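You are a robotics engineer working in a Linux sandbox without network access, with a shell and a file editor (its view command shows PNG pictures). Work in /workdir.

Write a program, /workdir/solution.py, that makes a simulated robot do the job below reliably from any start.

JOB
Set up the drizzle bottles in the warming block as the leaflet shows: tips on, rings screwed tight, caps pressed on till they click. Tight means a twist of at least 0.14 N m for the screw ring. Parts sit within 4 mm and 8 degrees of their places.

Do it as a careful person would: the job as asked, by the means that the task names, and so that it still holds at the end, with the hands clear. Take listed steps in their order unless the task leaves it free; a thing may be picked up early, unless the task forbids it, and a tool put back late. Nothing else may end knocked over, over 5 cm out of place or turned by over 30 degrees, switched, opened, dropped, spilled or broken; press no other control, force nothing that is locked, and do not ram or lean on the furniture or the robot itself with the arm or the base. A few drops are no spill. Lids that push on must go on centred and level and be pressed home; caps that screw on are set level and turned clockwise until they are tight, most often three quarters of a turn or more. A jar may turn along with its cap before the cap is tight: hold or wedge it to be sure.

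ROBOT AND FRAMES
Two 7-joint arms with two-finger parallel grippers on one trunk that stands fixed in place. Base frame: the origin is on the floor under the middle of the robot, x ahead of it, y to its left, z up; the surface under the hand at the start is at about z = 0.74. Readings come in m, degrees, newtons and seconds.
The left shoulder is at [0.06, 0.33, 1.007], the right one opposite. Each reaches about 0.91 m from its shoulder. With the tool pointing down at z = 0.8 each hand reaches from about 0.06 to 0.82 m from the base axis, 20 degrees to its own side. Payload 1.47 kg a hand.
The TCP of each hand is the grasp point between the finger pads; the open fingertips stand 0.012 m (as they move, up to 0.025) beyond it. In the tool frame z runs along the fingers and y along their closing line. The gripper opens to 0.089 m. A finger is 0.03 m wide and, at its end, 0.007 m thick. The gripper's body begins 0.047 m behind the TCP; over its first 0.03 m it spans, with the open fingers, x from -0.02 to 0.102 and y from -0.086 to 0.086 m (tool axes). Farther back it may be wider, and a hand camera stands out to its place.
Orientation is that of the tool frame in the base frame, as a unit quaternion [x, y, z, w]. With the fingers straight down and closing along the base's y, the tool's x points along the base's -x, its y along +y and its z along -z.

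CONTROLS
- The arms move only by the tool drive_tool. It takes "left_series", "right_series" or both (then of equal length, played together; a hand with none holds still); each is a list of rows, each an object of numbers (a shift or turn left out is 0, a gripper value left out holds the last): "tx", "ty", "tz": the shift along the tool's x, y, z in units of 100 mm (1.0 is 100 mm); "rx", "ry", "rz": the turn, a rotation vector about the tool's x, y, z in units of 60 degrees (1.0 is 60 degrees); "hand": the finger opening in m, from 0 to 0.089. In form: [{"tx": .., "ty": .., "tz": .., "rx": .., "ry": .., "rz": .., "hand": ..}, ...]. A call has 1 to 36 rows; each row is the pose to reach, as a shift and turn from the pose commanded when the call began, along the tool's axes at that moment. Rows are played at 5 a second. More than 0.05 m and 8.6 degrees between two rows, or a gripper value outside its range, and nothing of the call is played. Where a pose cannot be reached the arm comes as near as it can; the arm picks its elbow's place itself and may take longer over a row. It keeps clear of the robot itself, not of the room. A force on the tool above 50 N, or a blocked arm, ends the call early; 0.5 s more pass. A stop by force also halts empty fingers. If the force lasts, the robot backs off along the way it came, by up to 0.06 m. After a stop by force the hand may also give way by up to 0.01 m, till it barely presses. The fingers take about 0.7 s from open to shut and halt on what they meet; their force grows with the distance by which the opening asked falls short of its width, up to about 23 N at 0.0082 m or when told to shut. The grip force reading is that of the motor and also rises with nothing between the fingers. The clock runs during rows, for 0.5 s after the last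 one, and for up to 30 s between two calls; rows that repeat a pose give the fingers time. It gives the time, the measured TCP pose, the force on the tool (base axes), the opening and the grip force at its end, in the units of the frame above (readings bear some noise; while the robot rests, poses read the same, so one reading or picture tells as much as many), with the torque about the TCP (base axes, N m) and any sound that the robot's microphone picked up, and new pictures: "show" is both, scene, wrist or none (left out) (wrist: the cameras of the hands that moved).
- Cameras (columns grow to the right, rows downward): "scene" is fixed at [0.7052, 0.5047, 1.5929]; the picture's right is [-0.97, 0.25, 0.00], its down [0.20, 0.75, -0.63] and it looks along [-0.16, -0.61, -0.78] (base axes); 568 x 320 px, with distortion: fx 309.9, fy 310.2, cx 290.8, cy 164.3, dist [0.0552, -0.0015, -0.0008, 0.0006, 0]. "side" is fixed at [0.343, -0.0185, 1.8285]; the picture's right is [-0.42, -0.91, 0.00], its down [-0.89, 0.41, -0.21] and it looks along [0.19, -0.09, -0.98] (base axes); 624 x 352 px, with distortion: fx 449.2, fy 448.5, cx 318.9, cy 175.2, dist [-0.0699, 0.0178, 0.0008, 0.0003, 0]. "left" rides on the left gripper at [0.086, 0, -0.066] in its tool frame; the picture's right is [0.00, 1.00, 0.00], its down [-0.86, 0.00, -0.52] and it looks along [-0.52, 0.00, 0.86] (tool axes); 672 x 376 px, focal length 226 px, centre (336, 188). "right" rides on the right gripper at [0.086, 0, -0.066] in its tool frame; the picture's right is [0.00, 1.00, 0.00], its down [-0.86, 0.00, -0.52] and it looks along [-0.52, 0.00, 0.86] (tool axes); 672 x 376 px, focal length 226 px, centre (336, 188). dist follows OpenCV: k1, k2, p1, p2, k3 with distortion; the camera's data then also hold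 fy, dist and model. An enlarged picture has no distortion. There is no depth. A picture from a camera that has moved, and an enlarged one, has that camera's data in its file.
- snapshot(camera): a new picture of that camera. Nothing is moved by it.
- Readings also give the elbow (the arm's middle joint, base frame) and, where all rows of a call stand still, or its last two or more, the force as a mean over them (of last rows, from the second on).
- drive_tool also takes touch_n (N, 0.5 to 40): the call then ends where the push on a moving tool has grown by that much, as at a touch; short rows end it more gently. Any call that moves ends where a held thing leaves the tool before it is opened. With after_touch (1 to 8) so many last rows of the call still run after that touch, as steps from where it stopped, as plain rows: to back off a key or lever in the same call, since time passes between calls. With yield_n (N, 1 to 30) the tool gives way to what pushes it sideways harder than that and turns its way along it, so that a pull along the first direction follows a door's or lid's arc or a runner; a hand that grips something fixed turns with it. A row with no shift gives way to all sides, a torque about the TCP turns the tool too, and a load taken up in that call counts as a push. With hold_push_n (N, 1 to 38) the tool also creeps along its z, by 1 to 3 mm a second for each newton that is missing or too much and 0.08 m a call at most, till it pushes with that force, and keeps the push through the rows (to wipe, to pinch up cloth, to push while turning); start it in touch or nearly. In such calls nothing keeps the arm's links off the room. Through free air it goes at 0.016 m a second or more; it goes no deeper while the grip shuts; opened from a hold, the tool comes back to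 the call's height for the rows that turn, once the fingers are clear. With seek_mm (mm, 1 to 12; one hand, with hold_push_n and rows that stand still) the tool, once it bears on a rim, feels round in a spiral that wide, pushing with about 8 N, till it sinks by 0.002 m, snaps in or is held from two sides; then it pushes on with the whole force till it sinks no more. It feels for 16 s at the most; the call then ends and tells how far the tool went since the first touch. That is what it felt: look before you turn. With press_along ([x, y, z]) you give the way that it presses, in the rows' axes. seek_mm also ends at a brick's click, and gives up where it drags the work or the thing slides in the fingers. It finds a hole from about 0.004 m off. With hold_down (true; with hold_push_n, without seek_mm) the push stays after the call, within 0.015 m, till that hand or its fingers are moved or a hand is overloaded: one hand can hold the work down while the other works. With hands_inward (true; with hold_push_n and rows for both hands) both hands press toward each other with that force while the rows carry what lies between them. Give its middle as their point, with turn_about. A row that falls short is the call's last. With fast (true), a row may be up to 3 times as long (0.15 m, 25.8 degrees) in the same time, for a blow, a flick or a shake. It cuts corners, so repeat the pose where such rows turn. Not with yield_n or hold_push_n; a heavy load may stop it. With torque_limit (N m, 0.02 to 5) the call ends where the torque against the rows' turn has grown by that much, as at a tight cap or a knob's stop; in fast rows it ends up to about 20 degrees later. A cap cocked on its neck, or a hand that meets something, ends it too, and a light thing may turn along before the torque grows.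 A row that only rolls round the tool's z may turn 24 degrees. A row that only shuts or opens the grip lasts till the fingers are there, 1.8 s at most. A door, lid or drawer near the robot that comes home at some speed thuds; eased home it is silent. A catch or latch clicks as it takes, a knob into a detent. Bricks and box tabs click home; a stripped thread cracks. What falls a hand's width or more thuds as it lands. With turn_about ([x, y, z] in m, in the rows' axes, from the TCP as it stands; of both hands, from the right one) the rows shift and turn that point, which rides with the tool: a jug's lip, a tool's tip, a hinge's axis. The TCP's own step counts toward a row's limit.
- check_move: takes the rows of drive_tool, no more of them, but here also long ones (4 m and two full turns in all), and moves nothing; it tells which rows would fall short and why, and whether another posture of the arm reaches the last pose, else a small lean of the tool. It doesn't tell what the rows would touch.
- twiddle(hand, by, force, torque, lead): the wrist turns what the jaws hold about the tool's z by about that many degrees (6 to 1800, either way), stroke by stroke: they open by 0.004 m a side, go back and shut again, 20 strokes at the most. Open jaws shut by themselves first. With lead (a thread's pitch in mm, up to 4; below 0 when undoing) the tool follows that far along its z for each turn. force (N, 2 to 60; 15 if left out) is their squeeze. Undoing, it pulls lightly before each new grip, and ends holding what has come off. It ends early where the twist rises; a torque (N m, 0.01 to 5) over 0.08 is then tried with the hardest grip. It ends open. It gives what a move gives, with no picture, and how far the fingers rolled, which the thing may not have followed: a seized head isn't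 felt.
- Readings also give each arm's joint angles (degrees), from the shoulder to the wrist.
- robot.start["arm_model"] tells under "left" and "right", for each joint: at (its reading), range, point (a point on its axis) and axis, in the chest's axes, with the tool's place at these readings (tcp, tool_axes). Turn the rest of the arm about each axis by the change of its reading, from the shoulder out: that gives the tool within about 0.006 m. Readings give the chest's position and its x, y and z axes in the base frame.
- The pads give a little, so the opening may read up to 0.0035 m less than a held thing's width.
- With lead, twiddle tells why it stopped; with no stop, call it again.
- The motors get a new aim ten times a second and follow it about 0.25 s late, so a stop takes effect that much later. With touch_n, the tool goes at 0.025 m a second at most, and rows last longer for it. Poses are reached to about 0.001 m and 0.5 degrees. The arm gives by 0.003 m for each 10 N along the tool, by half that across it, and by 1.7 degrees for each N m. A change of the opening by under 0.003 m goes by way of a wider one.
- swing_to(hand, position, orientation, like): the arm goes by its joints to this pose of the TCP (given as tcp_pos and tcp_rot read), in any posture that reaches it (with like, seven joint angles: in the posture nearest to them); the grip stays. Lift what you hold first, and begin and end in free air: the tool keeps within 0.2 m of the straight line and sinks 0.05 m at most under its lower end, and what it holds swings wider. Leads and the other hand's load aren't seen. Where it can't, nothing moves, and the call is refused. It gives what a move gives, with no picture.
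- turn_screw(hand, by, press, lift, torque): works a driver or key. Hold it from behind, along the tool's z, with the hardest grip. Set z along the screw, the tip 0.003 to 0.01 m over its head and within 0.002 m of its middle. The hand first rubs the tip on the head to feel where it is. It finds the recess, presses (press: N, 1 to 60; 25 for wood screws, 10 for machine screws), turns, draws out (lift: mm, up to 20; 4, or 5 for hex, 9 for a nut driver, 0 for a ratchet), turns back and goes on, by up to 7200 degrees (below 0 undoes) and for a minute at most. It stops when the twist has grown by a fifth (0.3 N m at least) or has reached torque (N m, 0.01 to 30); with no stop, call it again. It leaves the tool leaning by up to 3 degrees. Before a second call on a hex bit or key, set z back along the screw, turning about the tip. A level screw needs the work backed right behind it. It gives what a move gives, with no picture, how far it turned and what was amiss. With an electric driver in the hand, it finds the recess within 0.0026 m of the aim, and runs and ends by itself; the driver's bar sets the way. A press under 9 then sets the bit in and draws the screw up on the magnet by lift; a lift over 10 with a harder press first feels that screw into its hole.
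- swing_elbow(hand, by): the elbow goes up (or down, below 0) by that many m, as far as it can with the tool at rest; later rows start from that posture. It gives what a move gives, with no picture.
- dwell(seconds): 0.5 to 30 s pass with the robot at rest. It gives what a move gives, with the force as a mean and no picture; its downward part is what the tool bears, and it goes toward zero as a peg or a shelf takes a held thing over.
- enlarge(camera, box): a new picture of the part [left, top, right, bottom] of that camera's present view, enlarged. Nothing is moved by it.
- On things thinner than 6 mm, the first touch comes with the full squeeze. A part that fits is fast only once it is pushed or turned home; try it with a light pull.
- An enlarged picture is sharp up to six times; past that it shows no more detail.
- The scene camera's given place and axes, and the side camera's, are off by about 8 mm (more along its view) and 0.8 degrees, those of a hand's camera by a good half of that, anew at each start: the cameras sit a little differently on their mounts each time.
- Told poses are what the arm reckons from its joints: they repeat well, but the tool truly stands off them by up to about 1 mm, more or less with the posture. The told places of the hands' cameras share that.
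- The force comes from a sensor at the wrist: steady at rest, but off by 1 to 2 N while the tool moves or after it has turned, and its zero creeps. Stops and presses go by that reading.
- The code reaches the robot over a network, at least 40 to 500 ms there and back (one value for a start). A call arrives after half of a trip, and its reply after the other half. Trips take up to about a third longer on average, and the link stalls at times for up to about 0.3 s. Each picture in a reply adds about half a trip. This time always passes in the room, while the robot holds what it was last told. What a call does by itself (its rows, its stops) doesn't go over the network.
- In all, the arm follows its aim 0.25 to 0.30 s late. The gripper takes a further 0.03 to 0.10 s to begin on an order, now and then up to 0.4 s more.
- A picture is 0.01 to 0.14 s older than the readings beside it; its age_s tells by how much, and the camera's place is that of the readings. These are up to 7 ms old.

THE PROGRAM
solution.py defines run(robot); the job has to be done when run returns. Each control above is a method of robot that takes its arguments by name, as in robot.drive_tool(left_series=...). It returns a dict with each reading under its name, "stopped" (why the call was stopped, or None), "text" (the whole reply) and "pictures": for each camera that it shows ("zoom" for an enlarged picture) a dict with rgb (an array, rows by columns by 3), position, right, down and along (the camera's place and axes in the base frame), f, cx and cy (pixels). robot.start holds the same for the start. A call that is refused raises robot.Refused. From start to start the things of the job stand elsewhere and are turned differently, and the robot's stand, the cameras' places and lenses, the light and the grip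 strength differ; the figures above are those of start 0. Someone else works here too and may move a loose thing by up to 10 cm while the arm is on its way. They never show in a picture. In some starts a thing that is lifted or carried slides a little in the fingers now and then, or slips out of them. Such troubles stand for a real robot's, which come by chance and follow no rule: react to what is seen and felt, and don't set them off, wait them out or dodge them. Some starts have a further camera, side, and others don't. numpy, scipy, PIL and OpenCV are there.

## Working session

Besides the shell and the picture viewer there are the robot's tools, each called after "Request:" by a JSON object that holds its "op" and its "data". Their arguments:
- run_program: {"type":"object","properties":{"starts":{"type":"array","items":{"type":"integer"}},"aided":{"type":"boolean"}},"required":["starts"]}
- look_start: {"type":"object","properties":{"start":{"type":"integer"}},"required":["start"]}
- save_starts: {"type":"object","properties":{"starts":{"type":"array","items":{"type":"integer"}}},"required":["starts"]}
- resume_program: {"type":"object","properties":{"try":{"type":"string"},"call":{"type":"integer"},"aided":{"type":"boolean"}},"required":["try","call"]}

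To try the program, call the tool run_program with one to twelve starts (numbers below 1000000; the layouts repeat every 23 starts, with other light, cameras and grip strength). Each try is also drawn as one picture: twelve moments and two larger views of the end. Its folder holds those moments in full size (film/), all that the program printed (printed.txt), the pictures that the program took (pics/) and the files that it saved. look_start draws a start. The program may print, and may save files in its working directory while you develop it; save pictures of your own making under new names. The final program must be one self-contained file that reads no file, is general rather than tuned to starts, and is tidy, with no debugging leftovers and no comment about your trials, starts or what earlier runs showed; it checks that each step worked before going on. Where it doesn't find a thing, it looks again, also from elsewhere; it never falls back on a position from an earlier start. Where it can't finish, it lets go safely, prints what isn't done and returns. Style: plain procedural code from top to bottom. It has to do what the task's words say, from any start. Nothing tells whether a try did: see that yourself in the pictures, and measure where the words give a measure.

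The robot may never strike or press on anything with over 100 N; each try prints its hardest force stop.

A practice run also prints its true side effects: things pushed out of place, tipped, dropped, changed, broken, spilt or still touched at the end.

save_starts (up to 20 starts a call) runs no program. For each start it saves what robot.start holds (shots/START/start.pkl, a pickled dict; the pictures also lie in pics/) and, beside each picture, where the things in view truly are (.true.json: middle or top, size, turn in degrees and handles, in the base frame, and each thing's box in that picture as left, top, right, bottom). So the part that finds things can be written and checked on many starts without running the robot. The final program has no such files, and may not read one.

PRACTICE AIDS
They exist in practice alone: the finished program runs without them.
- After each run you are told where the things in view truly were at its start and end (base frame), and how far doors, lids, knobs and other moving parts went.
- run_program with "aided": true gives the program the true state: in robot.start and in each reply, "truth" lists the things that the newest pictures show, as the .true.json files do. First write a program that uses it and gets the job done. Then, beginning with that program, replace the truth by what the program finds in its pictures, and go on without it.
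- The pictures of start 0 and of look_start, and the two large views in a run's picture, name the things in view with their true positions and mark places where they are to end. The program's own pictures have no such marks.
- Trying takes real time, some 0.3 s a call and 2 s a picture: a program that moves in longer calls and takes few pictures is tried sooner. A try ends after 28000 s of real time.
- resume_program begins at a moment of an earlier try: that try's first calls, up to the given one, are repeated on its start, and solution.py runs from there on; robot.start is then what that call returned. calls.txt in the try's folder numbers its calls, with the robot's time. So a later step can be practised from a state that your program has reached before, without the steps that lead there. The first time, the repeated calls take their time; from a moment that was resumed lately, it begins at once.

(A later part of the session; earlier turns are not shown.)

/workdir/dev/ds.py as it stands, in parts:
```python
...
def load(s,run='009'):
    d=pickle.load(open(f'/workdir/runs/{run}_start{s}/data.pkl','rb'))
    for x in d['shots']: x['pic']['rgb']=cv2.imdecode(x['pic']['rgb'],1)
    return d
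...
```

Request:
{"op": "run_program", "data": {"starts": [100,101,102,103,104,105,106,107,108,109]}}

```text
start 100: the program ran to its end; ended at 1424 s after 584 calls; force stops 0; side effects: none; picture: runs/018_start100/film.png
truly, at the start (base frame, m): drizzle bottle middle [0.599, 0.26, 0.812], turned 14.0 degrees; piping tip middle [0.538, 0.114, 0.748], turned 65.0 degrees; drizzle bottle middle [0.819, 0.103, 0.812], turned -15.0 degrees; piping tip middle [0.523, -0.09, 0.76], turned -82.0 degrees; drizzle bottle middle [0.812, 0.276, 0.812], turned 29.0 degrees; piping tip middle [0.521, -0.152, 0.76], turned 111.0 degrees; screw ring middle [0.578, -0.163, 0.762], turned 3.0 degrees; tip cap middle [0.524, 0.138, 0.749], turned -10.0 degrees; screw ring middle [0.856, -0.225, 0.762], turned 24.0 degrees; tip cap middle [0.57, -0.3, 0.749], turned -178.0 degrees; screw ring middle [0.714, -0.214, 0.762], turned -143.0 degrees; tip cap middle [0.692, -0.303, 0.747], turned -178.0 degrees; warming block middle [0.665, 0.08, 0.78], turned -90.0 degrees; drizzle set parts board middle [0.725, 0.08, 0.746], turned -90.0 degrees
truly, at the end (base frame, m): drizzle bottle middle [0.665, 0.156, 0.826], turned -1.0 degrees; piping tip middle [0.665, 0.156, 0.899], turned -177.0 degrees; drizzle bottle middle [0.665, 0.08, 0.826], turned -89.0 degrees; piping tip middle [0.665, 0.004, 0.899], turned 30.0 degrees; drizzle bottle middle [0.665, 0.004, 0.826], turned -90.0 degrees; piping tip middle [0.664, 0.08, 0.899], turned 5.0 degrees; screw ring middle [0.665, 0.156, 0.874], turned -163.0 degrees; tip cap middle [0.665, 0.156, 0.92], turned -130.0 degrees; screw ring middle [0.665, 0.004, 0.874], turned -138.0 degrees; tip cap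 middle [0.664, 0.08, 0.92], turned 93.0 degrees; screw ring middle [0.665, 0.08, 0.874], turned 68.0 degrees; tip cap middle [0.665, 0.004, 0.92], turned -29.0 degrees
Setback: a tip isn't where it was seen
Setback: a cap wasn't grasped
All three bottles are set up.

start 101: the program ran to its end; ended at 1709 s after 731 calls; force stops 0; side effects: none; picture: runs/018_start101/film.png
truly, at the start (base frame, m): drizzle bottle middle [0.62, 0.447, 0.762], turned 16.0 degrees; piping tip middle [0.651, -0.289, 0.772], turned -72.0 degrees; drizzle bottle middle [0.369, 0.17, 0.762], turned 171.0 degrees; piping tip middle [0.712, -0.412, 0.76], turned -57.0 degrees; drizzle bottle middle [0.381, 0.285, 0.762], turned 74.0 degrees; piping tip middle [0.728, -0.32, 0.772], turned -133.0 degrees; screw ring middle [0.663, -0.344, 0.762], turned -80.0 degrees; tip cap middle [0.749, 0.045, 0.761], turned 125.0 degrees; screw ring middle [0.477, -0.403, 0.756], turned 31.0 degrees; tip cap middle [0.67, 0.017, 0.761], turned 78.0 degrees; screw ring middle [0.484, -0.119, 0.762], turned 167.0 degrees; tip cap middle [0.624, -0.153, 0.761], turned 90.0 degrees; warming block middle [0.565, -0.02, 0.78], turned -90.0 degrees; drizzle set parts board middle [0.625, -0.02, 0.746], turned -90.0 degrees
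truly, at the end (base frame, m): drizzle bottle middle [0.566, 0.056, 0.826], turned -178.0 degrees; piping tip middle [0.566, 0.056, 0.899], turned -7.0 degrees; drizzle bottle middle [0.565, -0.02, 0.826], turned 0.0 degrees; piping tip middle [0.566, -0.02, 0.899], turned -56.0 degrees; drizzle bottle middle [0.565, -0.096, 0.826], turned 91.0 degrees; piping tip middle [0.565, -0.095, 0.899], turned -60.0 degrees; screw ring middle [0.565, -0.02, 0.874], turned -111.0 degrees; tip cap middle [0.566, -0.02, 0.92], turned 110.0 degrees; screw ring middle [0.565, -0.096, 0.874], turned -117.0 degrees; tip cap middle [0.566, 0.056, 0.92], turned -11.0 degrees; screw ring middle [0.566, 0.056, 0.874], turned 152.0 degrees; tip cap middle [0.565, -0.095, 0.92], turned 75.0 degrees; truffle middle [0.5, 0.683, 0.748], turned 36.0 degrees
Setback: the right arm stopped on its way: stopped in row 8 (right hand): the held thing left the tool; the commanded pose is now the measured one
Setback: a bottle didn't go home
Setback: a bottle didn't go home
Setback: a bottle didn't go home
Setback: a bottle didn't go home
Setback: a bottle wasn't grasped
Setback: a bottle didn't go home
All three bottles are set up.

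start 102: the program ran to its end; ended at 1189 s after 474 calls; force stops 0; side effects: none; picture: runs/018_start102/film.png
truly, at the start (base frame, m): drizzle bottle middle [0.648, 0.214, 0.812], turned 109.0 degrees; piping tip middle [0.43, -0.095, 0.76], turned 68.0 degrees; drizzle bottle middle [0.673, 0.119, 0.812], turned 149.0 degrees; piping tip middle [0.452, 0.031, 0.76], turned -135.0 degrees; drizzle bottle middle [0.651, 0.045, 0.812], turned 40.0 degrees; piping tip middle [0.734, -0.219, 0.772], turned 24.0 degrees; screw ring middle [0.483, -0.168, 0.762], turned -164.0 degrees; tip cap middle [0.736, -0.072, 0.761], turned 57.0 degrees; screw ring middle [0.697, -0.313, 0.75], turned 13.0 degrees; tip cap middle [0.747, -0.004, 0.761], turned 132.0 degrees; screw ring middle [0.455, -0.241, 0.75], turned -161.0 degrees; tip cap middle [0.51, -0.285, 0.761], turned -127.0 degrees; warming block middle [0.565, 0.08, 0.78], turned -90.0 degrees
truly, at the end (base frame, m): drizzle bottle middle [0.565, 0.156, 0.826], turned -89.0 degrees; piping tip middle [0.565, 0.081, 0.899], turned 69.0 degrees; drizzle bottle middle [0.564, 0.08, 0.826], turned -179.0 degrees; piping tip middle [0.565, 0.156, 0.899], turned -101.0 degrees; drizzle bottle middle [0.565, 0.004, 0.826], turned 2.0 degrees; piping tip middle [0.565, 0.004, 0.899], turned -67.0 degrees; screw ring middle [0.565, 0.004, 0.874], turned 170.0 degrees; tip cap middle [0.565, 0.081, 0.92], turned 69.0 degrees; screw ring middle [0.565, 0.156, 0.874], turned -16.0 degrees; tip cap middle [0.565, 0.004, 0.92], turned 147.0 degrees; screw ring middle [0.564, 0.08, 0.874], turned 64.0 degrees; tip cap middle [0.565, 0.156, 0.92], turned -174.0 degrees
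All three bottles are set up.

start 103: the program ran to its end; ended at 1171 s after 486 calls; force stops 0; side effects: none; picture: runs/018_start103/film.png
truly, at the start (base frame, m): drizzle bottle middle [0.641, 0.299, 0.812], turned -101.0 degrees; piping tip middle [0.671, -0.107, 0.772], turned 48.0 degrees; drizzle bottle middle [0.396, 0.249, 0.762], turned -174.0 degrees; piping tip middle [0.723, -0.156, 0.772], turned -96.0 degrees; drizzle bottle middle [0.568, 0.205, 0.812], turned 158.0 degrees; piping tip middle [0.755, -0.081, 0.772], turned -114.0 degrees; screw ring middle [0.419, 0.086, 0.75], turned 26.0 degrees; tip cap middle [0.427, -0.192, 0.747], turned -112.0 degrees; screw ring middle [0.455, -0.274, 0.757], turned -90.0 degrees; tip cap middle [0.422, -0.035, 0.749], turned -37.0 degrees; screw ring middle [0.727, -0.345, 0.762], turned 170.0 degrees; tip cap middle [0.727, -0.4, 0.749], turned 165.0 degrees; warming block middle [0.565, -0.02, 0.78], turned -90.0 degrees; drizzle set parts board middle [0.625, -0.02, 0.746], turned -90.0 degrees
truly, at the end (base frame, m): drizzle bottle middle [0.564, 0.057, 0.826], turned 1.0 degrees; piping tip middle [0.564, -0.096, 0.899], turned 153.0 degrees; drizzle bottle middle [0.565, -0.02, 0.826], turned -179.0 degrees; piping tip middle [0.565, -0.02, 0.899], turned -80.0 degrees; drizzle bottle middle [0.565, -0.096, 0.826], turned 0.0 degrees; piping tip middle [0.564, 0.056, 0.899], turned -95.0 degrees; screw ring middle [0.565, -0.02, 0.874], turned -153.0 degrees; tip cap middle [0.564, -0.096, 0.92], turned 47.0 degrees; screw ring middle [0.565, -0.096, 0.874], turned 45.0 degrees; tip cap middle [0.564, 0.056, 0.92], turned -21.0 degrees; screw ring middle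 [0.564, 0.057, 0.874], turned -175.0 degrees; tip cap middle [0.565, -0.02, 0.92], turned 14.0 degrees; truffle middle [0.5, 0.683, 0.748], turned 36.0 degrees
All three bottles are set up.

start 104: the program ran to its end; ended at 1237 s after 515 calls; force stops 0; side effects: none; picture: runs/018_start104/film.png
truly, at the start (base frame, m): drizzle bottle middle [0.651, 0.392, 0.762], turned -138.0 degrees; piping tip middle [0.676, -0.052, 0.772], turned 58.0 degrees; drizzle bottle middle [0.513, 0.099, 0.812], turned 132.0 degrees; piping tip middle [0.639, -0.003, 0.772], turned 45.0 degrees; drizzle bottle middle [0.672, 0.164, 0.812], turned -50.0 degrees; piping tip middle [0.535, -0.23, 0.772], turned 164.0 degrees; screw ring middle [0.465, -0.256, 0.758], turned -107.0 degrees; tip cap middle [0.433, -0.029, 0.749], turned -30.0 degrees; screw ring middle [0.604, -0.409, 0.762], turned -2.0 degrees; tip cap middle [0.719, -0.419, 0.761], turned -104.0 degrees; screw ring middle [0.439, -0.145, 0.75], turned -135.0 degrees; tip cap middle [0.476, -0.306, 0.761], turned -18.0 degrees; warming block middle [0.565, -0.07, 0.78], turned -90.0 degrees; drizzle set parts board middle [0.625, -0.07, 0.746], turned -90.0 degrees
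truly, at the end (base frame, m): drizzle bottle middle [0.565, 0.007, 0.826], turned -89.0 degrees; piping tip middle [0.565, -0.145, 0.899], turned 152.0 degrees; drizzle bottle middle [0.565, -0.07, 0.826], turned -90.0 degrees; piping tip middle [0.566, -0.071, 0.899], turned -31.0 degrees; drizzle bottle middle [0.565, -0.145, 0.826], turned -90.0 degrees; piping tip middle [0.565, 0.006, 0.899], turned 177.0 degrees; screw ring middle [0.565, -0.145, 0.874], turned 28.0 degrees; tip cap middle [0.566, -0.071, 0.92], turned -59.0 degrees; screw ring middle [0.565, -0.07, 0.874], turned 177.0 degrees; tip cap middle [0.565, -0.145, 0.92], turned -15.0 degrees; screw ring middle [0.565, 0.007, 0.874], turned 60.0 degrees; tip cap middle [0.565, 0.006, 0.92], turned 31.0 degrees; truffle middle [0.5, 0.633, 0.748], turned 36.0 degrees; chocolate heart middle [0.477, 0.713, 0.74], turned -90.0 degrees
Setback: a cap wasn't grasped
All three bottles are set up.

start 105: the program ran to its end; ended at 1429 s after 705 calls; force stops 0; side effects: none; picture: runs/018_start105/film.png
truly, at the start (base frame, m): drizzle bottle middle [0.694, 0.254, 0.812], turned 49.0 degrees; piping tip middle [0.539, -0.271, 0.748], turned 102.0 degrees; drizzle bottle middle [0.649, 0.101, 0.812], turned 95.0 degrees; piping tip middle [0.731, -0.246, 0.772], turned -6.0 degrees; drizzle bottle middle [0.836, 0.125, 0.812], turned -139.0 degrees; piping tip middle [0.709, -0.311, 0.772], turned -17.0 degrees; screw ring middle [0.599, -0.429, 0.762], turned 104.0 degrees; tip cap middle [0.549, -0.401, 0.749], turned 147.0 degrees; screw ring middle [0.794, -0.04, 0.762], turned 88.0 degrees; tip cap middle [0.635, -0.371, 0.761], turned 66.0 degrees; screw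 ring middle [0.854, -0.147, 0.762], turned -169.0 degrees; tip cap middle [0.553, -0.363, 0.749], turned 46.0 degrees; warming block middle [0.665, -0.07, 0.78], turned -90.0 degrees
truly, at the end (base frame, m): drizzle bottle middle [0.664, 0.005, 0.826], turned 0.0 degrees; piping tip middle [0.539, -0.271, 0.748], turned 102.0 degrees; drizzle bottle middle [0.633, -0.07, 0.833], turned 0.0 degrees; piping tip middle [0.731, -0.246, 0.772], turned -6.0 degrees; drizzle bottle middle [0.665, -0.147, 0.826], turned -90.0 degrees; piping tip middle [0.709, -0.311, 0.772], turned -17.0 degrees; screw ring middle [0.599, -0.429, 0.762], turned 104.0 degrees; tip cap middle [0.549, -0.401, 0.749], turned 147.0 degrees; screw ring middle [0.461, -0.08, 0.75], turned -142.0 degrees; tip cap middle [0.635, -0.371, 0.761], turned 66.0 degrees; screw ring middle [0.854, -0.147, 0.762], turned -169.0 degrees; tip cap middle [0.553, -0.363, 0.749], turned 46.0 degrees
Setback: the left arm stopped on its way: stopped in row 6 (left hand): the held thing left the tool; the commanded pose is now the measured one
Setback: a ring wasn't grasped
Setback: the right arm stopped on its way: stopped in row 6 (right hand): the held thing left the tool; the commanded pose is now the measured one
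Setback: no bottle is at hand
Setback: no bottle is at hand
Setback: no bottle is at hand
Setback: no bottle is at hand
Setback: a bottle isn't where it was seen
Setback: a ring isn't where it was seen
Setback: a ring isn't where it was seen
Setback: no bottle is at hand
Setback: no bottle is at hand
Setback: no bottle is at hand
Not done (wells count from the right): tip at well 1, tip at well 2, tip at well 3, ring at well 1, ring at well 2, ring at well 3, cap at well 1, cap at well 2, cap at well 3

start 106: the program ran to its end; ended at 1411 s after 533 calls; force stops 0; side effects: none; picture: runs/018_start106/film.png
truly, at the start (base frame, m): drizzle bottle middle [0.625, 0.468, 0.812], turned 122.0 degrees; piping tip middle [0.497, 0.167, 0.76], turned 26.0 degrees; drizzle bottle middle [0.609, 0.3, 0.812], turned -124.0 degrees; piping tip middle [0.663, -0.284, 0.76], turned 90.0 degrees; drizzle bottle middle [0.548, 0.475, 0.812], turned 112.0 degrees; piping tip middle [0.697, 0.093, 0.772], turned 61.0 degrees; screw ring middle [0.602, -0.261, 0.75], turned -142.0 degrees; tip cap middle [0.736, 0.213, 0.761], turned 29.0 degrees; screw ring middle [0.569, -0.072, 0.762], turned -75.0 degrees; tip cap middle [0.675, -0.214, 0.761], turned 20.0 degrees; screw ring middle [0.515, 0.037, 0.757], turned -131.0 degrees; tip cap middle [0.634, -0.203, 0.761], turned 101.0 degrees; warming block middle [0.615, 0.13, 0.78], turned -90.0 degrees; drizzle set parts board middle [0.675, 0.13, 0.746], turned -90.0 degrees
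truly, at the end (base frame, m): drizzle bottle middle [0.614, 0.205, 0.826], turned -1.0 degrees; piping tip middle [0.614, 0.129, 0.899], turned -80.0 degrees; drizzle bottle middle [0.614, 0.129, 0.826], turned 90.0 degrees; piping tip middle [0.615, 0.054, 0.899], turned -60.0 degrees; drizzle bottle middle [0.614, 0.054, 0.826], turned 1.0 degrees; piping tip middle [0.614, 0.205, 0.899], turned -44.0 degrees; screw ring middle [0.614, 0.054, 0.874], turned -21.0 degrees; tip cap middle [0.614, 0.205, 0.92], turned 89.0 degrees; screw ring middle [0.614, 0.205, 0.874], turned 120.0 degrees; tip cap middle [0.615, 0.054, 0.92], turned 55.0 degrees; screw ring middle [0.614, 0.129, 0.874], turned 150.0 degrees; tip cap middle [0.614, 0.129, 0.92], turned 25.0 degrees
Setback: the left arm stopped on its way: stopped (left hand): the held thing left the tool; the commanded pose is now the measured one
All three bottles are set up.

start 107: the program ran to its end; ended at 1650 s after 707 calls; force stops 0; side effects: none; picture: runs/018_start107/film.png
truly, at the start (base frame, m): drizzle bottle middle [0.572, 0.454, 0.762], turned 10.0 degrees; piping tip middle [0.686, -0.053, 0.772], turned -135.0 degrees; drizzle bottle middle [0.379, 0.122, 0.762], turned 111.0 degrees; piping tip middle [0.682, -0.371, 0.772], turned 85.0 degrees; drizzle bottle middle [0.7, 0.045, 0.812], turned 165.0 degrees; piping tip middle [0.702, -0.318, 0.772], turned -136.0 degrees; screw ring middle [0.521, -0.381, 0.762], turned -73.0 degrees; tip cap middle [0.479, 0.076, 0.761], turned -123.0 degrees; screw ring middle [0.748, -0.222, 0.762], turned -104.0 degrees; tip cap middle [0.708, -0.118, 0.761], turned -50.0 degrees; screw ring middle [0.658, -0.209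, 0.762], turned -15.0 degrees; tip cap middle [0.437, -0.123, 0.749], turned -63.0 degrees; warming block middle [0.565, -0.02, 0.78], turned -90.0 degrees; drizzle set parts board middle [0.625, -0.02, 0.746], turned -90.0 degrees
truly, at the end (base frame, m): drizzle bottle middle [0.566, 0.056, 0.826], turned 90.0 degrees; piping tip middle [0.565, -0.02, 0.899], turned 60.0 degrees; drizzle bottle middle [0.565, -0.02, 0.826], turned -180.0 degrees; piping tip middle [0.566, 0.056, 0.899], turned -85.0 degrees; drizzle bottle middle [0.565, -0.096, 0.826], turned -178.0 degrees; piping tip middle [0.565, -0.095, 0.899], turned -148.0 degrees; screw ring middle [0.565, -0.02, 0.874], turned 151.0 degrees; tip cap middle [0.565, -0.02, 0.92], turned -34.0 degrees; screw ring middle [0.565, -0.096, 0.874], turned 92.0 degrees; tip cap middle [0.565, -0.095, 0.92], turned 24.0 degrees; screw ring middle [0.566, 0.056, 0.874], turned 135.0 degrees; tip cap middle [0.566, 0.056, 0.92], turned -48.0 degrees; truffle middle [0.5, 0.683, 0.748], turned 36.0 degrees
Setback: the seat for a bottle doesn't look as it should
Setback: a bottle didn't go home
Setback: a bottle didn't go home
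Setback: a bottle didn't go home
Setback: a bottle didn't go home
Setback: the right arm stopped on its way: stopped (right hand): the held thing left the tool; the commanded pose is now the measured one
All three bottles are set up.

start 108: the program ran to its end; ended at 1278 s after 502 calls; force stops 0; side effects: none; picture: runs/018_start108/film.png
truly, at the start (base frame, m): drizzle bottle middle [0.755, 0.337, 0.812], turned 47.0 degrees; piping tip middle [0.596, -0.258, 0.772], turned -40.0 degrees; drizzle bottle middle [0.707, 0.153, 0.812], turned -101.0 degrees; piping tip middle [0.766, -0.374, 0.748], turned 44.0 degrees; drizzle bottle middle [0.721, 0.077, 0.812], turned -137.0 degrees; piping tip middle [0.777, -0.255, 0.772], turned 176.0 degrees; screw ring middle [0.503, -0.331, 0.75], turned -78.0 degrees; tip cap middle [0.486, -0.203, 0.749], turned 107.0 degrees; screw ring middle [0.785, -0.143, 0.762], turned 114.0 degrees; tip cap middle [0.601, -0.301, 0.761], turned -123.0 degrees; screw ring middle [0.718, -0.043, 0.762], turned 42.0 degrees; tip cap middle [0.475, -0.056, 0.749], turned 15.0 degrees; warming block middle [0.615, 0.03, 0.78], turned -90.0 degrees; drizzle set parts board middle [0.675, 0.03, 0.746], turned -90.0 degrees
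truly, at the end (base frame, m): drizzle bottle middle [0.615, 0.106, 0.826], turned 91.0 degrees; piping tip middle [0.616, 0.031, 0.899], turned 136.0 degrees; drizzle bottle middle [0.616, 0.031, 0.826], turned 90.0 degrees; piping tip middle [0.615, 0.105, 0.899], turned -89.0 degrees; drizzle bottle middle [0.615, -0.045, 0.826], turned -179.0 degrees; piping tip middle [0.615, -0.045, 0.899], turned -151.0 degrees; screw ring middle [0.616, 0.031, 0.874], turned -3.0 degrees; tip cap middle [0.615, -0.045, 0.92], turned -73.0 degrees; screw ring middle [0.615, 0.106, 0.874], turned -34.0 degrees; tip cap middle [0.616, 0.031, 0.92], turned 148.0 degrees; screw ring middle [0.615, -0.045, 0.874], turned -121.0 degrees; tip cap middle [0.615, 0.105, 0.92], turned -74.0 degrees
All three bottles are set up.

start 109: the program ran to its end; ended at 1177 s after 493 calls; force stops 0; side effects: none; picture: runs/018_start109/film.png
truly, at the start (base frame, m): drizzle bottle middle [0.375, 0.236, 0.762], turned -52.0 degrees; piping tip middle [0.724, -0.398, 0.772], turned -23.0 degrees; drizzle bottle middle [0.442, -0.026, 0.8], turned -63.0 degrees; piping tip middle [0.69, -0.113, 0.772], turned -176.0 degrees; drizzle bottle middle [0.605, 0.256, 0.812], turned 18.0 degrees; piping tip middle [0.717, -0.255, 0.772], turned 96.0 degrees; screw ring middle [0.666, 0.005, 0.762], turned -7.0 degrees; tip cap middle [0.636, -0.232, 0.761], turned -156.0 degrees; screw ring middle [0.614, -0.401, 0.762], turned 107.0 degrees; tip cap middle [0.466, -0.393, 0.749], turned 150.0 degrees; screw ring middle [0.43, -0.158, 0.75], turned 82.0 degrees; tip cap middle [0.443, -0.253, 0.749], turned 117.0 degrees; warming block middle [0.565, -0.07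, 0.78], turned -90.0 degrees; drizzle set parts board middle [0.625, -0.07, 0.746], turned -90.0 degrees
truly, at the end (base frame, m): drizzle bottle middle [0.565, 0.007, 0.826], turned -178.0 degrees; piping tip middle [0.565, -0.146, 0.899], turned 117.0 degrees; drizzle bottle middle [0.565, -0.07, 0.826], turned -178.0 degrees; piping tip middle [0.565, -0.07, 0.899], turned 52.0 degrees; drizzle bottle middle [0.565, -0.146, 0.826], turned -179.0 degrees; piping tip middle [0.565, 0.007, 0.899], turned 158.0 degrees; screw ring middle [0.565, 0.007, 0.874], turned -95.0 degrees; tip cap middle [0.565, -0.146, 0.92], turned -178.0 degrees; screw ring middle [0.565, -0.146, 0.874], turned -67.0 degrees; tip cap middle [0.565, 0.007, 0.92], turned 151.0 degrees; screw ring middle [0.565, -0.07, 0.874], turned 25.0 degrees; tip cap middle [0.565, -0.07, 0.92], turned 42.0 degrees; truffle middle [0.5, 0.633, 0.748], turned 36.0 degrees; chocolate heart middle [0.477, 0.713, 0.74], turned -90.0 degrees
All three bottles are set up.
```

```bash
cd /workdir; cp solution.py dev/solution_018.py; ls runs/018_start105 runs/018_start105/film; ls runs/018_start105/pics | wc -l; ls runs/018_start105/pics | head -30
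```

```text
runs/018_start105:
calls.txt
film
film.png
pics
printed.txt
solution.py

runs/018_start105/film:
00_0s.png
01_36s.png
02_77s.png
03_151s.png
04_210s.png
05_314s.png
06_417s.png
07_595s.png
08_825s.png
09_1016s.png
10_1252s.png
11_1429s.png
394
000_left.json
000_left.png
000_right.json
000_right.png
000_scene.json
000_scene.png
000_side.json
000_side.png
006_zoom.json
006_zoom.png
010_zoom.json
010_zoom.png
013_zoom.json
013_zoom.png
016_zoom.json
016_zoom.png
021_zoom.json
021_zoom.png
024_zoom.json
024_zoom.png
026_zoom.json
026_zoom.png
030_zoom.json
030_zoom.png
033_zoom.json
033_zoom.png
039_zoom.json
039_zoom.png
043_zoom.json
043_zoom.png
```

View /workdir/runs/018_start105/film.png

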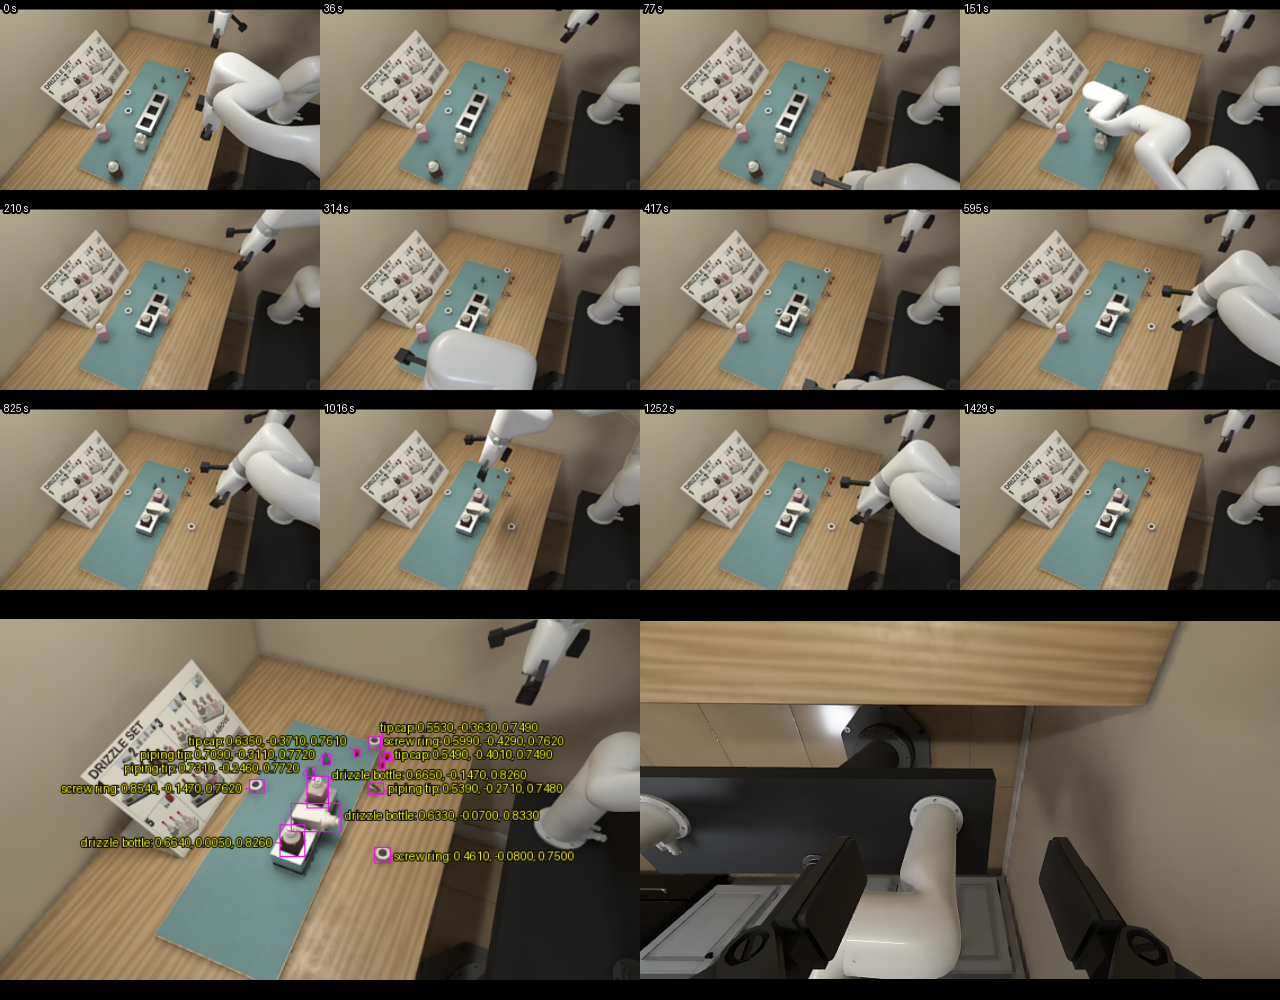

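```bash
cd /workdir/runs/018_start105; cat pics/006_zoom.json; echo; python - <<'E'
import json,glob,numpy as np
T={int(l.split()[0]):l.split()[1] for l in open('calls.txt')}
for f in sorted(glob.glob('pics/*_zoom.json'))[:112]:
    n=int(f[5:8]); d=json.load(open(f)); print(n,T[n],np.round(np.array(d['position'])*1e3).astype(int),round(d['f']),end=' | ')
E
```

```text
{"position": [0.5906, -0.0479, 1.1785], "right": [-0.0007, -1.0, 0.0006], "down": [-0.9697, 0.0008, 0.2442], "along": [-0.2442, -0.0005, -0.9697], "f": 345.8, "cx": 335.2, "cy": 285.8, "age_s": 0.046}
6 12.7 [ 591  -48 1178] 346 | 10 18.7 [ 616  -48 1057] 348 | 13 22.8 [ 735  -67 1057] 349 | 16 27.5 [ 554 -145 1034] 349 | 21 33.4 [ 667 -166 1057] 350 | 24 36.6 [ 745 -129 1179] 343 | 26 40.5 [ 746 -427 1178] 342 | 30 46.0 [ 421 -427 1178] 342 | 33 51.0 [ 420 -128 1179] 343 | 39 60.6 [ 589   51 1180] 346 | 43 66.8 [ 637   52 1049] 349 | 46 71.2 [ 704  -66 1062] 348 | 49 74.9 [ 558   32 1034] 350 | 54 111.6 [ 568  -53 1048] 349 | 57 116.7 [ 709    7 1179] 344 | 59 119.4 [ 744  291 1181] 344 | 63 128.6 [ 419  290 1181] 343 | 65 131.3 [ 419   -8 1181] 344 | 70 138.3 [760 245 996] 394 | 73 140.8 [717 191 997] 396 | 85 161.3 [ 578  -66 1006] 434 | 87 163.2 [ 665  -51 1085] 575 | 88 165.4 [ 665  -51 1085] 273 | 98 183.9 [629 -54 995] 630 | 100 184.4 [ 685  -51 1010] 691 | 104 193.2 [ 687   82 1002] 393 | 106 195.9 [ 617   74 1003] 395 | 118 211.6 [ 665  -96 1092] 587 | 120 214.2 [ 578 -122 1018] 444 | 121 215.7 [ 578 -122 1018] 273 | 130 228.1 [ 591  -48 1178] 342 | 134 232.9 [ 700  -81 1179] 343 | 136 235.1 [ 700 -381 1178] 342 | 139 272.0 [ 375 -380 1179] 343 | 143 278.8 [ 375  -80 1178] 342 | 150 288.0 [ 589   50 1180] 343 | 153 291.5 [ 665  -38 1178] 343 | 155 293.2 [ 698  243 1181] 343 | 158 296.7 [ 373  243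 1180] 343 | 162 300.0 [ 372  -58 1181] 344 | 172 312.7 [ 724    5 1043] 877 | 175 316.8 [ 760  -58 1043] 877 | 179 352.1 [ 592  -49 1178] 343 | 182 358.0 [ 778 -170 1179] 343 | 184 361.7 [ 777 -470 1178] 342 | 187 365.5 [ 452 -470 1179] 344 | 191 374.0 [ 453 -169 1179] 342 | 196 382.5 [ 588   48 1181] 344 | 199 385.7 [ 740   46 1178] 344 | 201 388.8 [ 775  331 1180] 343 | 205 394.0 [ 450  332 1181] 344 | 207 395.6 [ 450   31 1181] 343 | 217 410.6 [800 -73 957] 894 | 219 412.5 [779 -23 971] 956 | 231 460.4 [ 591  -49 1179] 343 | 234 464.1 [ 758 -151 1178] 342 | 236 466.1 [ 757 -450 1177] 342 | 240 476.9 [ 432 -451 1179] 343 | 243 483.4 [ 432 -151 1179] 342 | 248 492.3 [ 589   49 1180] 344 | 251 497.7 [ 721   29 1177] 342 | 253 502.2 [ 755  314 1181] 343 | 257 506.6 [ 429  313 1180] 344 | 259 512.3 [ 430   12 1181] 344 | 269 528.5 [799 -21 945] 879 | 271 531.9 [798 -91 945] 879 | 291 558.0 [689 -33 982] 388 | 293 559.8 [ 688 -104  983] 390 | 307 613.1 [ 591  -48 1179] 343 | 310 620.3 [ 752 -172 1178] 342 | 312 622.3 [ 751 -471 1179] 343 | 315 625.1 [ 425 -471 1178] 342 | 318 629.9 [ 426 -170 1179] 342 | 323 641.2 [ 589   50 1180] 343 | 326 643.1 [ 714   49 1178] 343 | 328 647.9 [ 749  332 1181] 344 | 332 655.8 [ 423  334 1180] 344 | 334 659.5 [ 424   34 1180] 343 | 340 667.0 [ 835  179 1000] 394 | 342 670.0 [ 783  134 1000] 394 | 352 682.5 [ 603 -146  982] 373 | 354 685.0 [ 654 -196 1059] 515 | 355 686.5 [ 654 -196 1059] 273 | 365 700.5 [ 631 -182 1002] 616 | 367 702.3 [ 622 -127 1013] 670 | 379 750.5 [ 726    4 1043] 877 | 381 752.4 [ 760  -56 1043] 884 | 385 757.5 [ 591  -49 1178] 342 | 388 760.9 [ 743  -91 1176] 342 | 390 762.6 [ 779 -379 1179] 343 | 393 766.9 [ 454 -377 1179] 342 | 395 771.3 [ 453  -80 1178] 342 | 401 779.5 [ 590   51 1179] 342 | 405 782.9 [ 709  -23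 1172] 343 | 407 785.4 [ 776  242 1181] 344 | 410 789.0 [ 450  240 1180] 344 | 412 792.8 [ 451  -58 1181] 344 | 423 839.3 [ 726    5 1044] 884 | 425 841.4 [ 760  -55 1043] 877 | 429 846.2 [ 591  -49 1179] 343 | 432 849.5 [ 747  -93 1176] 342 | 434 852.0 [ 782 -382 1179] 343 | 437 856.1 [ 457 -381 1179] 343 | 440 859.9 [ 457  -82 1179] 342 | 447 870.4 [ 588   49 1181] 343 | 450 873.1 [ 713  -21 1172] 343 | 452 877.0 [ 781  243 1180] 343 | 455 879.2 [ 455  244 1180] 343 | 458 915.7 [ 454  -56 1180] 343 | 468 930.6 [ 726    5 1043] 877 | 470 932.3 [ 760  -56 1043] 884 | 474 937.1 [ 591  -49 1178] 342 | 
```

Request:
{"op": "save_starts", "data": {"starts": [105]}}

```text
shots/105: start.pkl, pics/000_scene.true.json, pics/000_right.true.json, pics/000_left.true.json, pics/000_side.true.json
```

```bash
cd /workdir; md5sum solution.py dev/solution_018.py; wc -l solution.py dev/src/*; ls runs | tail -15; nproc
```

```text
b015d0a898cabe8f3c756ec5519423f7  solution.py
b015d0a898cabe8f3c756ec5519423f7  dev/solution_018.py
  1908 solution.py
   226 dev/src/p10_base.py
   223 dev/src/p20_edges.py
    78 dev/src/p22_block.py
   261 dev/src/p25_find.py
   258 dev/src/p30_motion.py
   247 dev/src/p40_plan.py
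   230 dev/src/p45_look.py
   385 dev/src/p50_job.py
  3816 total
016_start61
016_start62
016_start65
017_start2
017_start68
018_start100
018_start101
018_start102
018_start103
018_start104
018_start105
018_start106
018_start107
018_start108
018_start109
2
```

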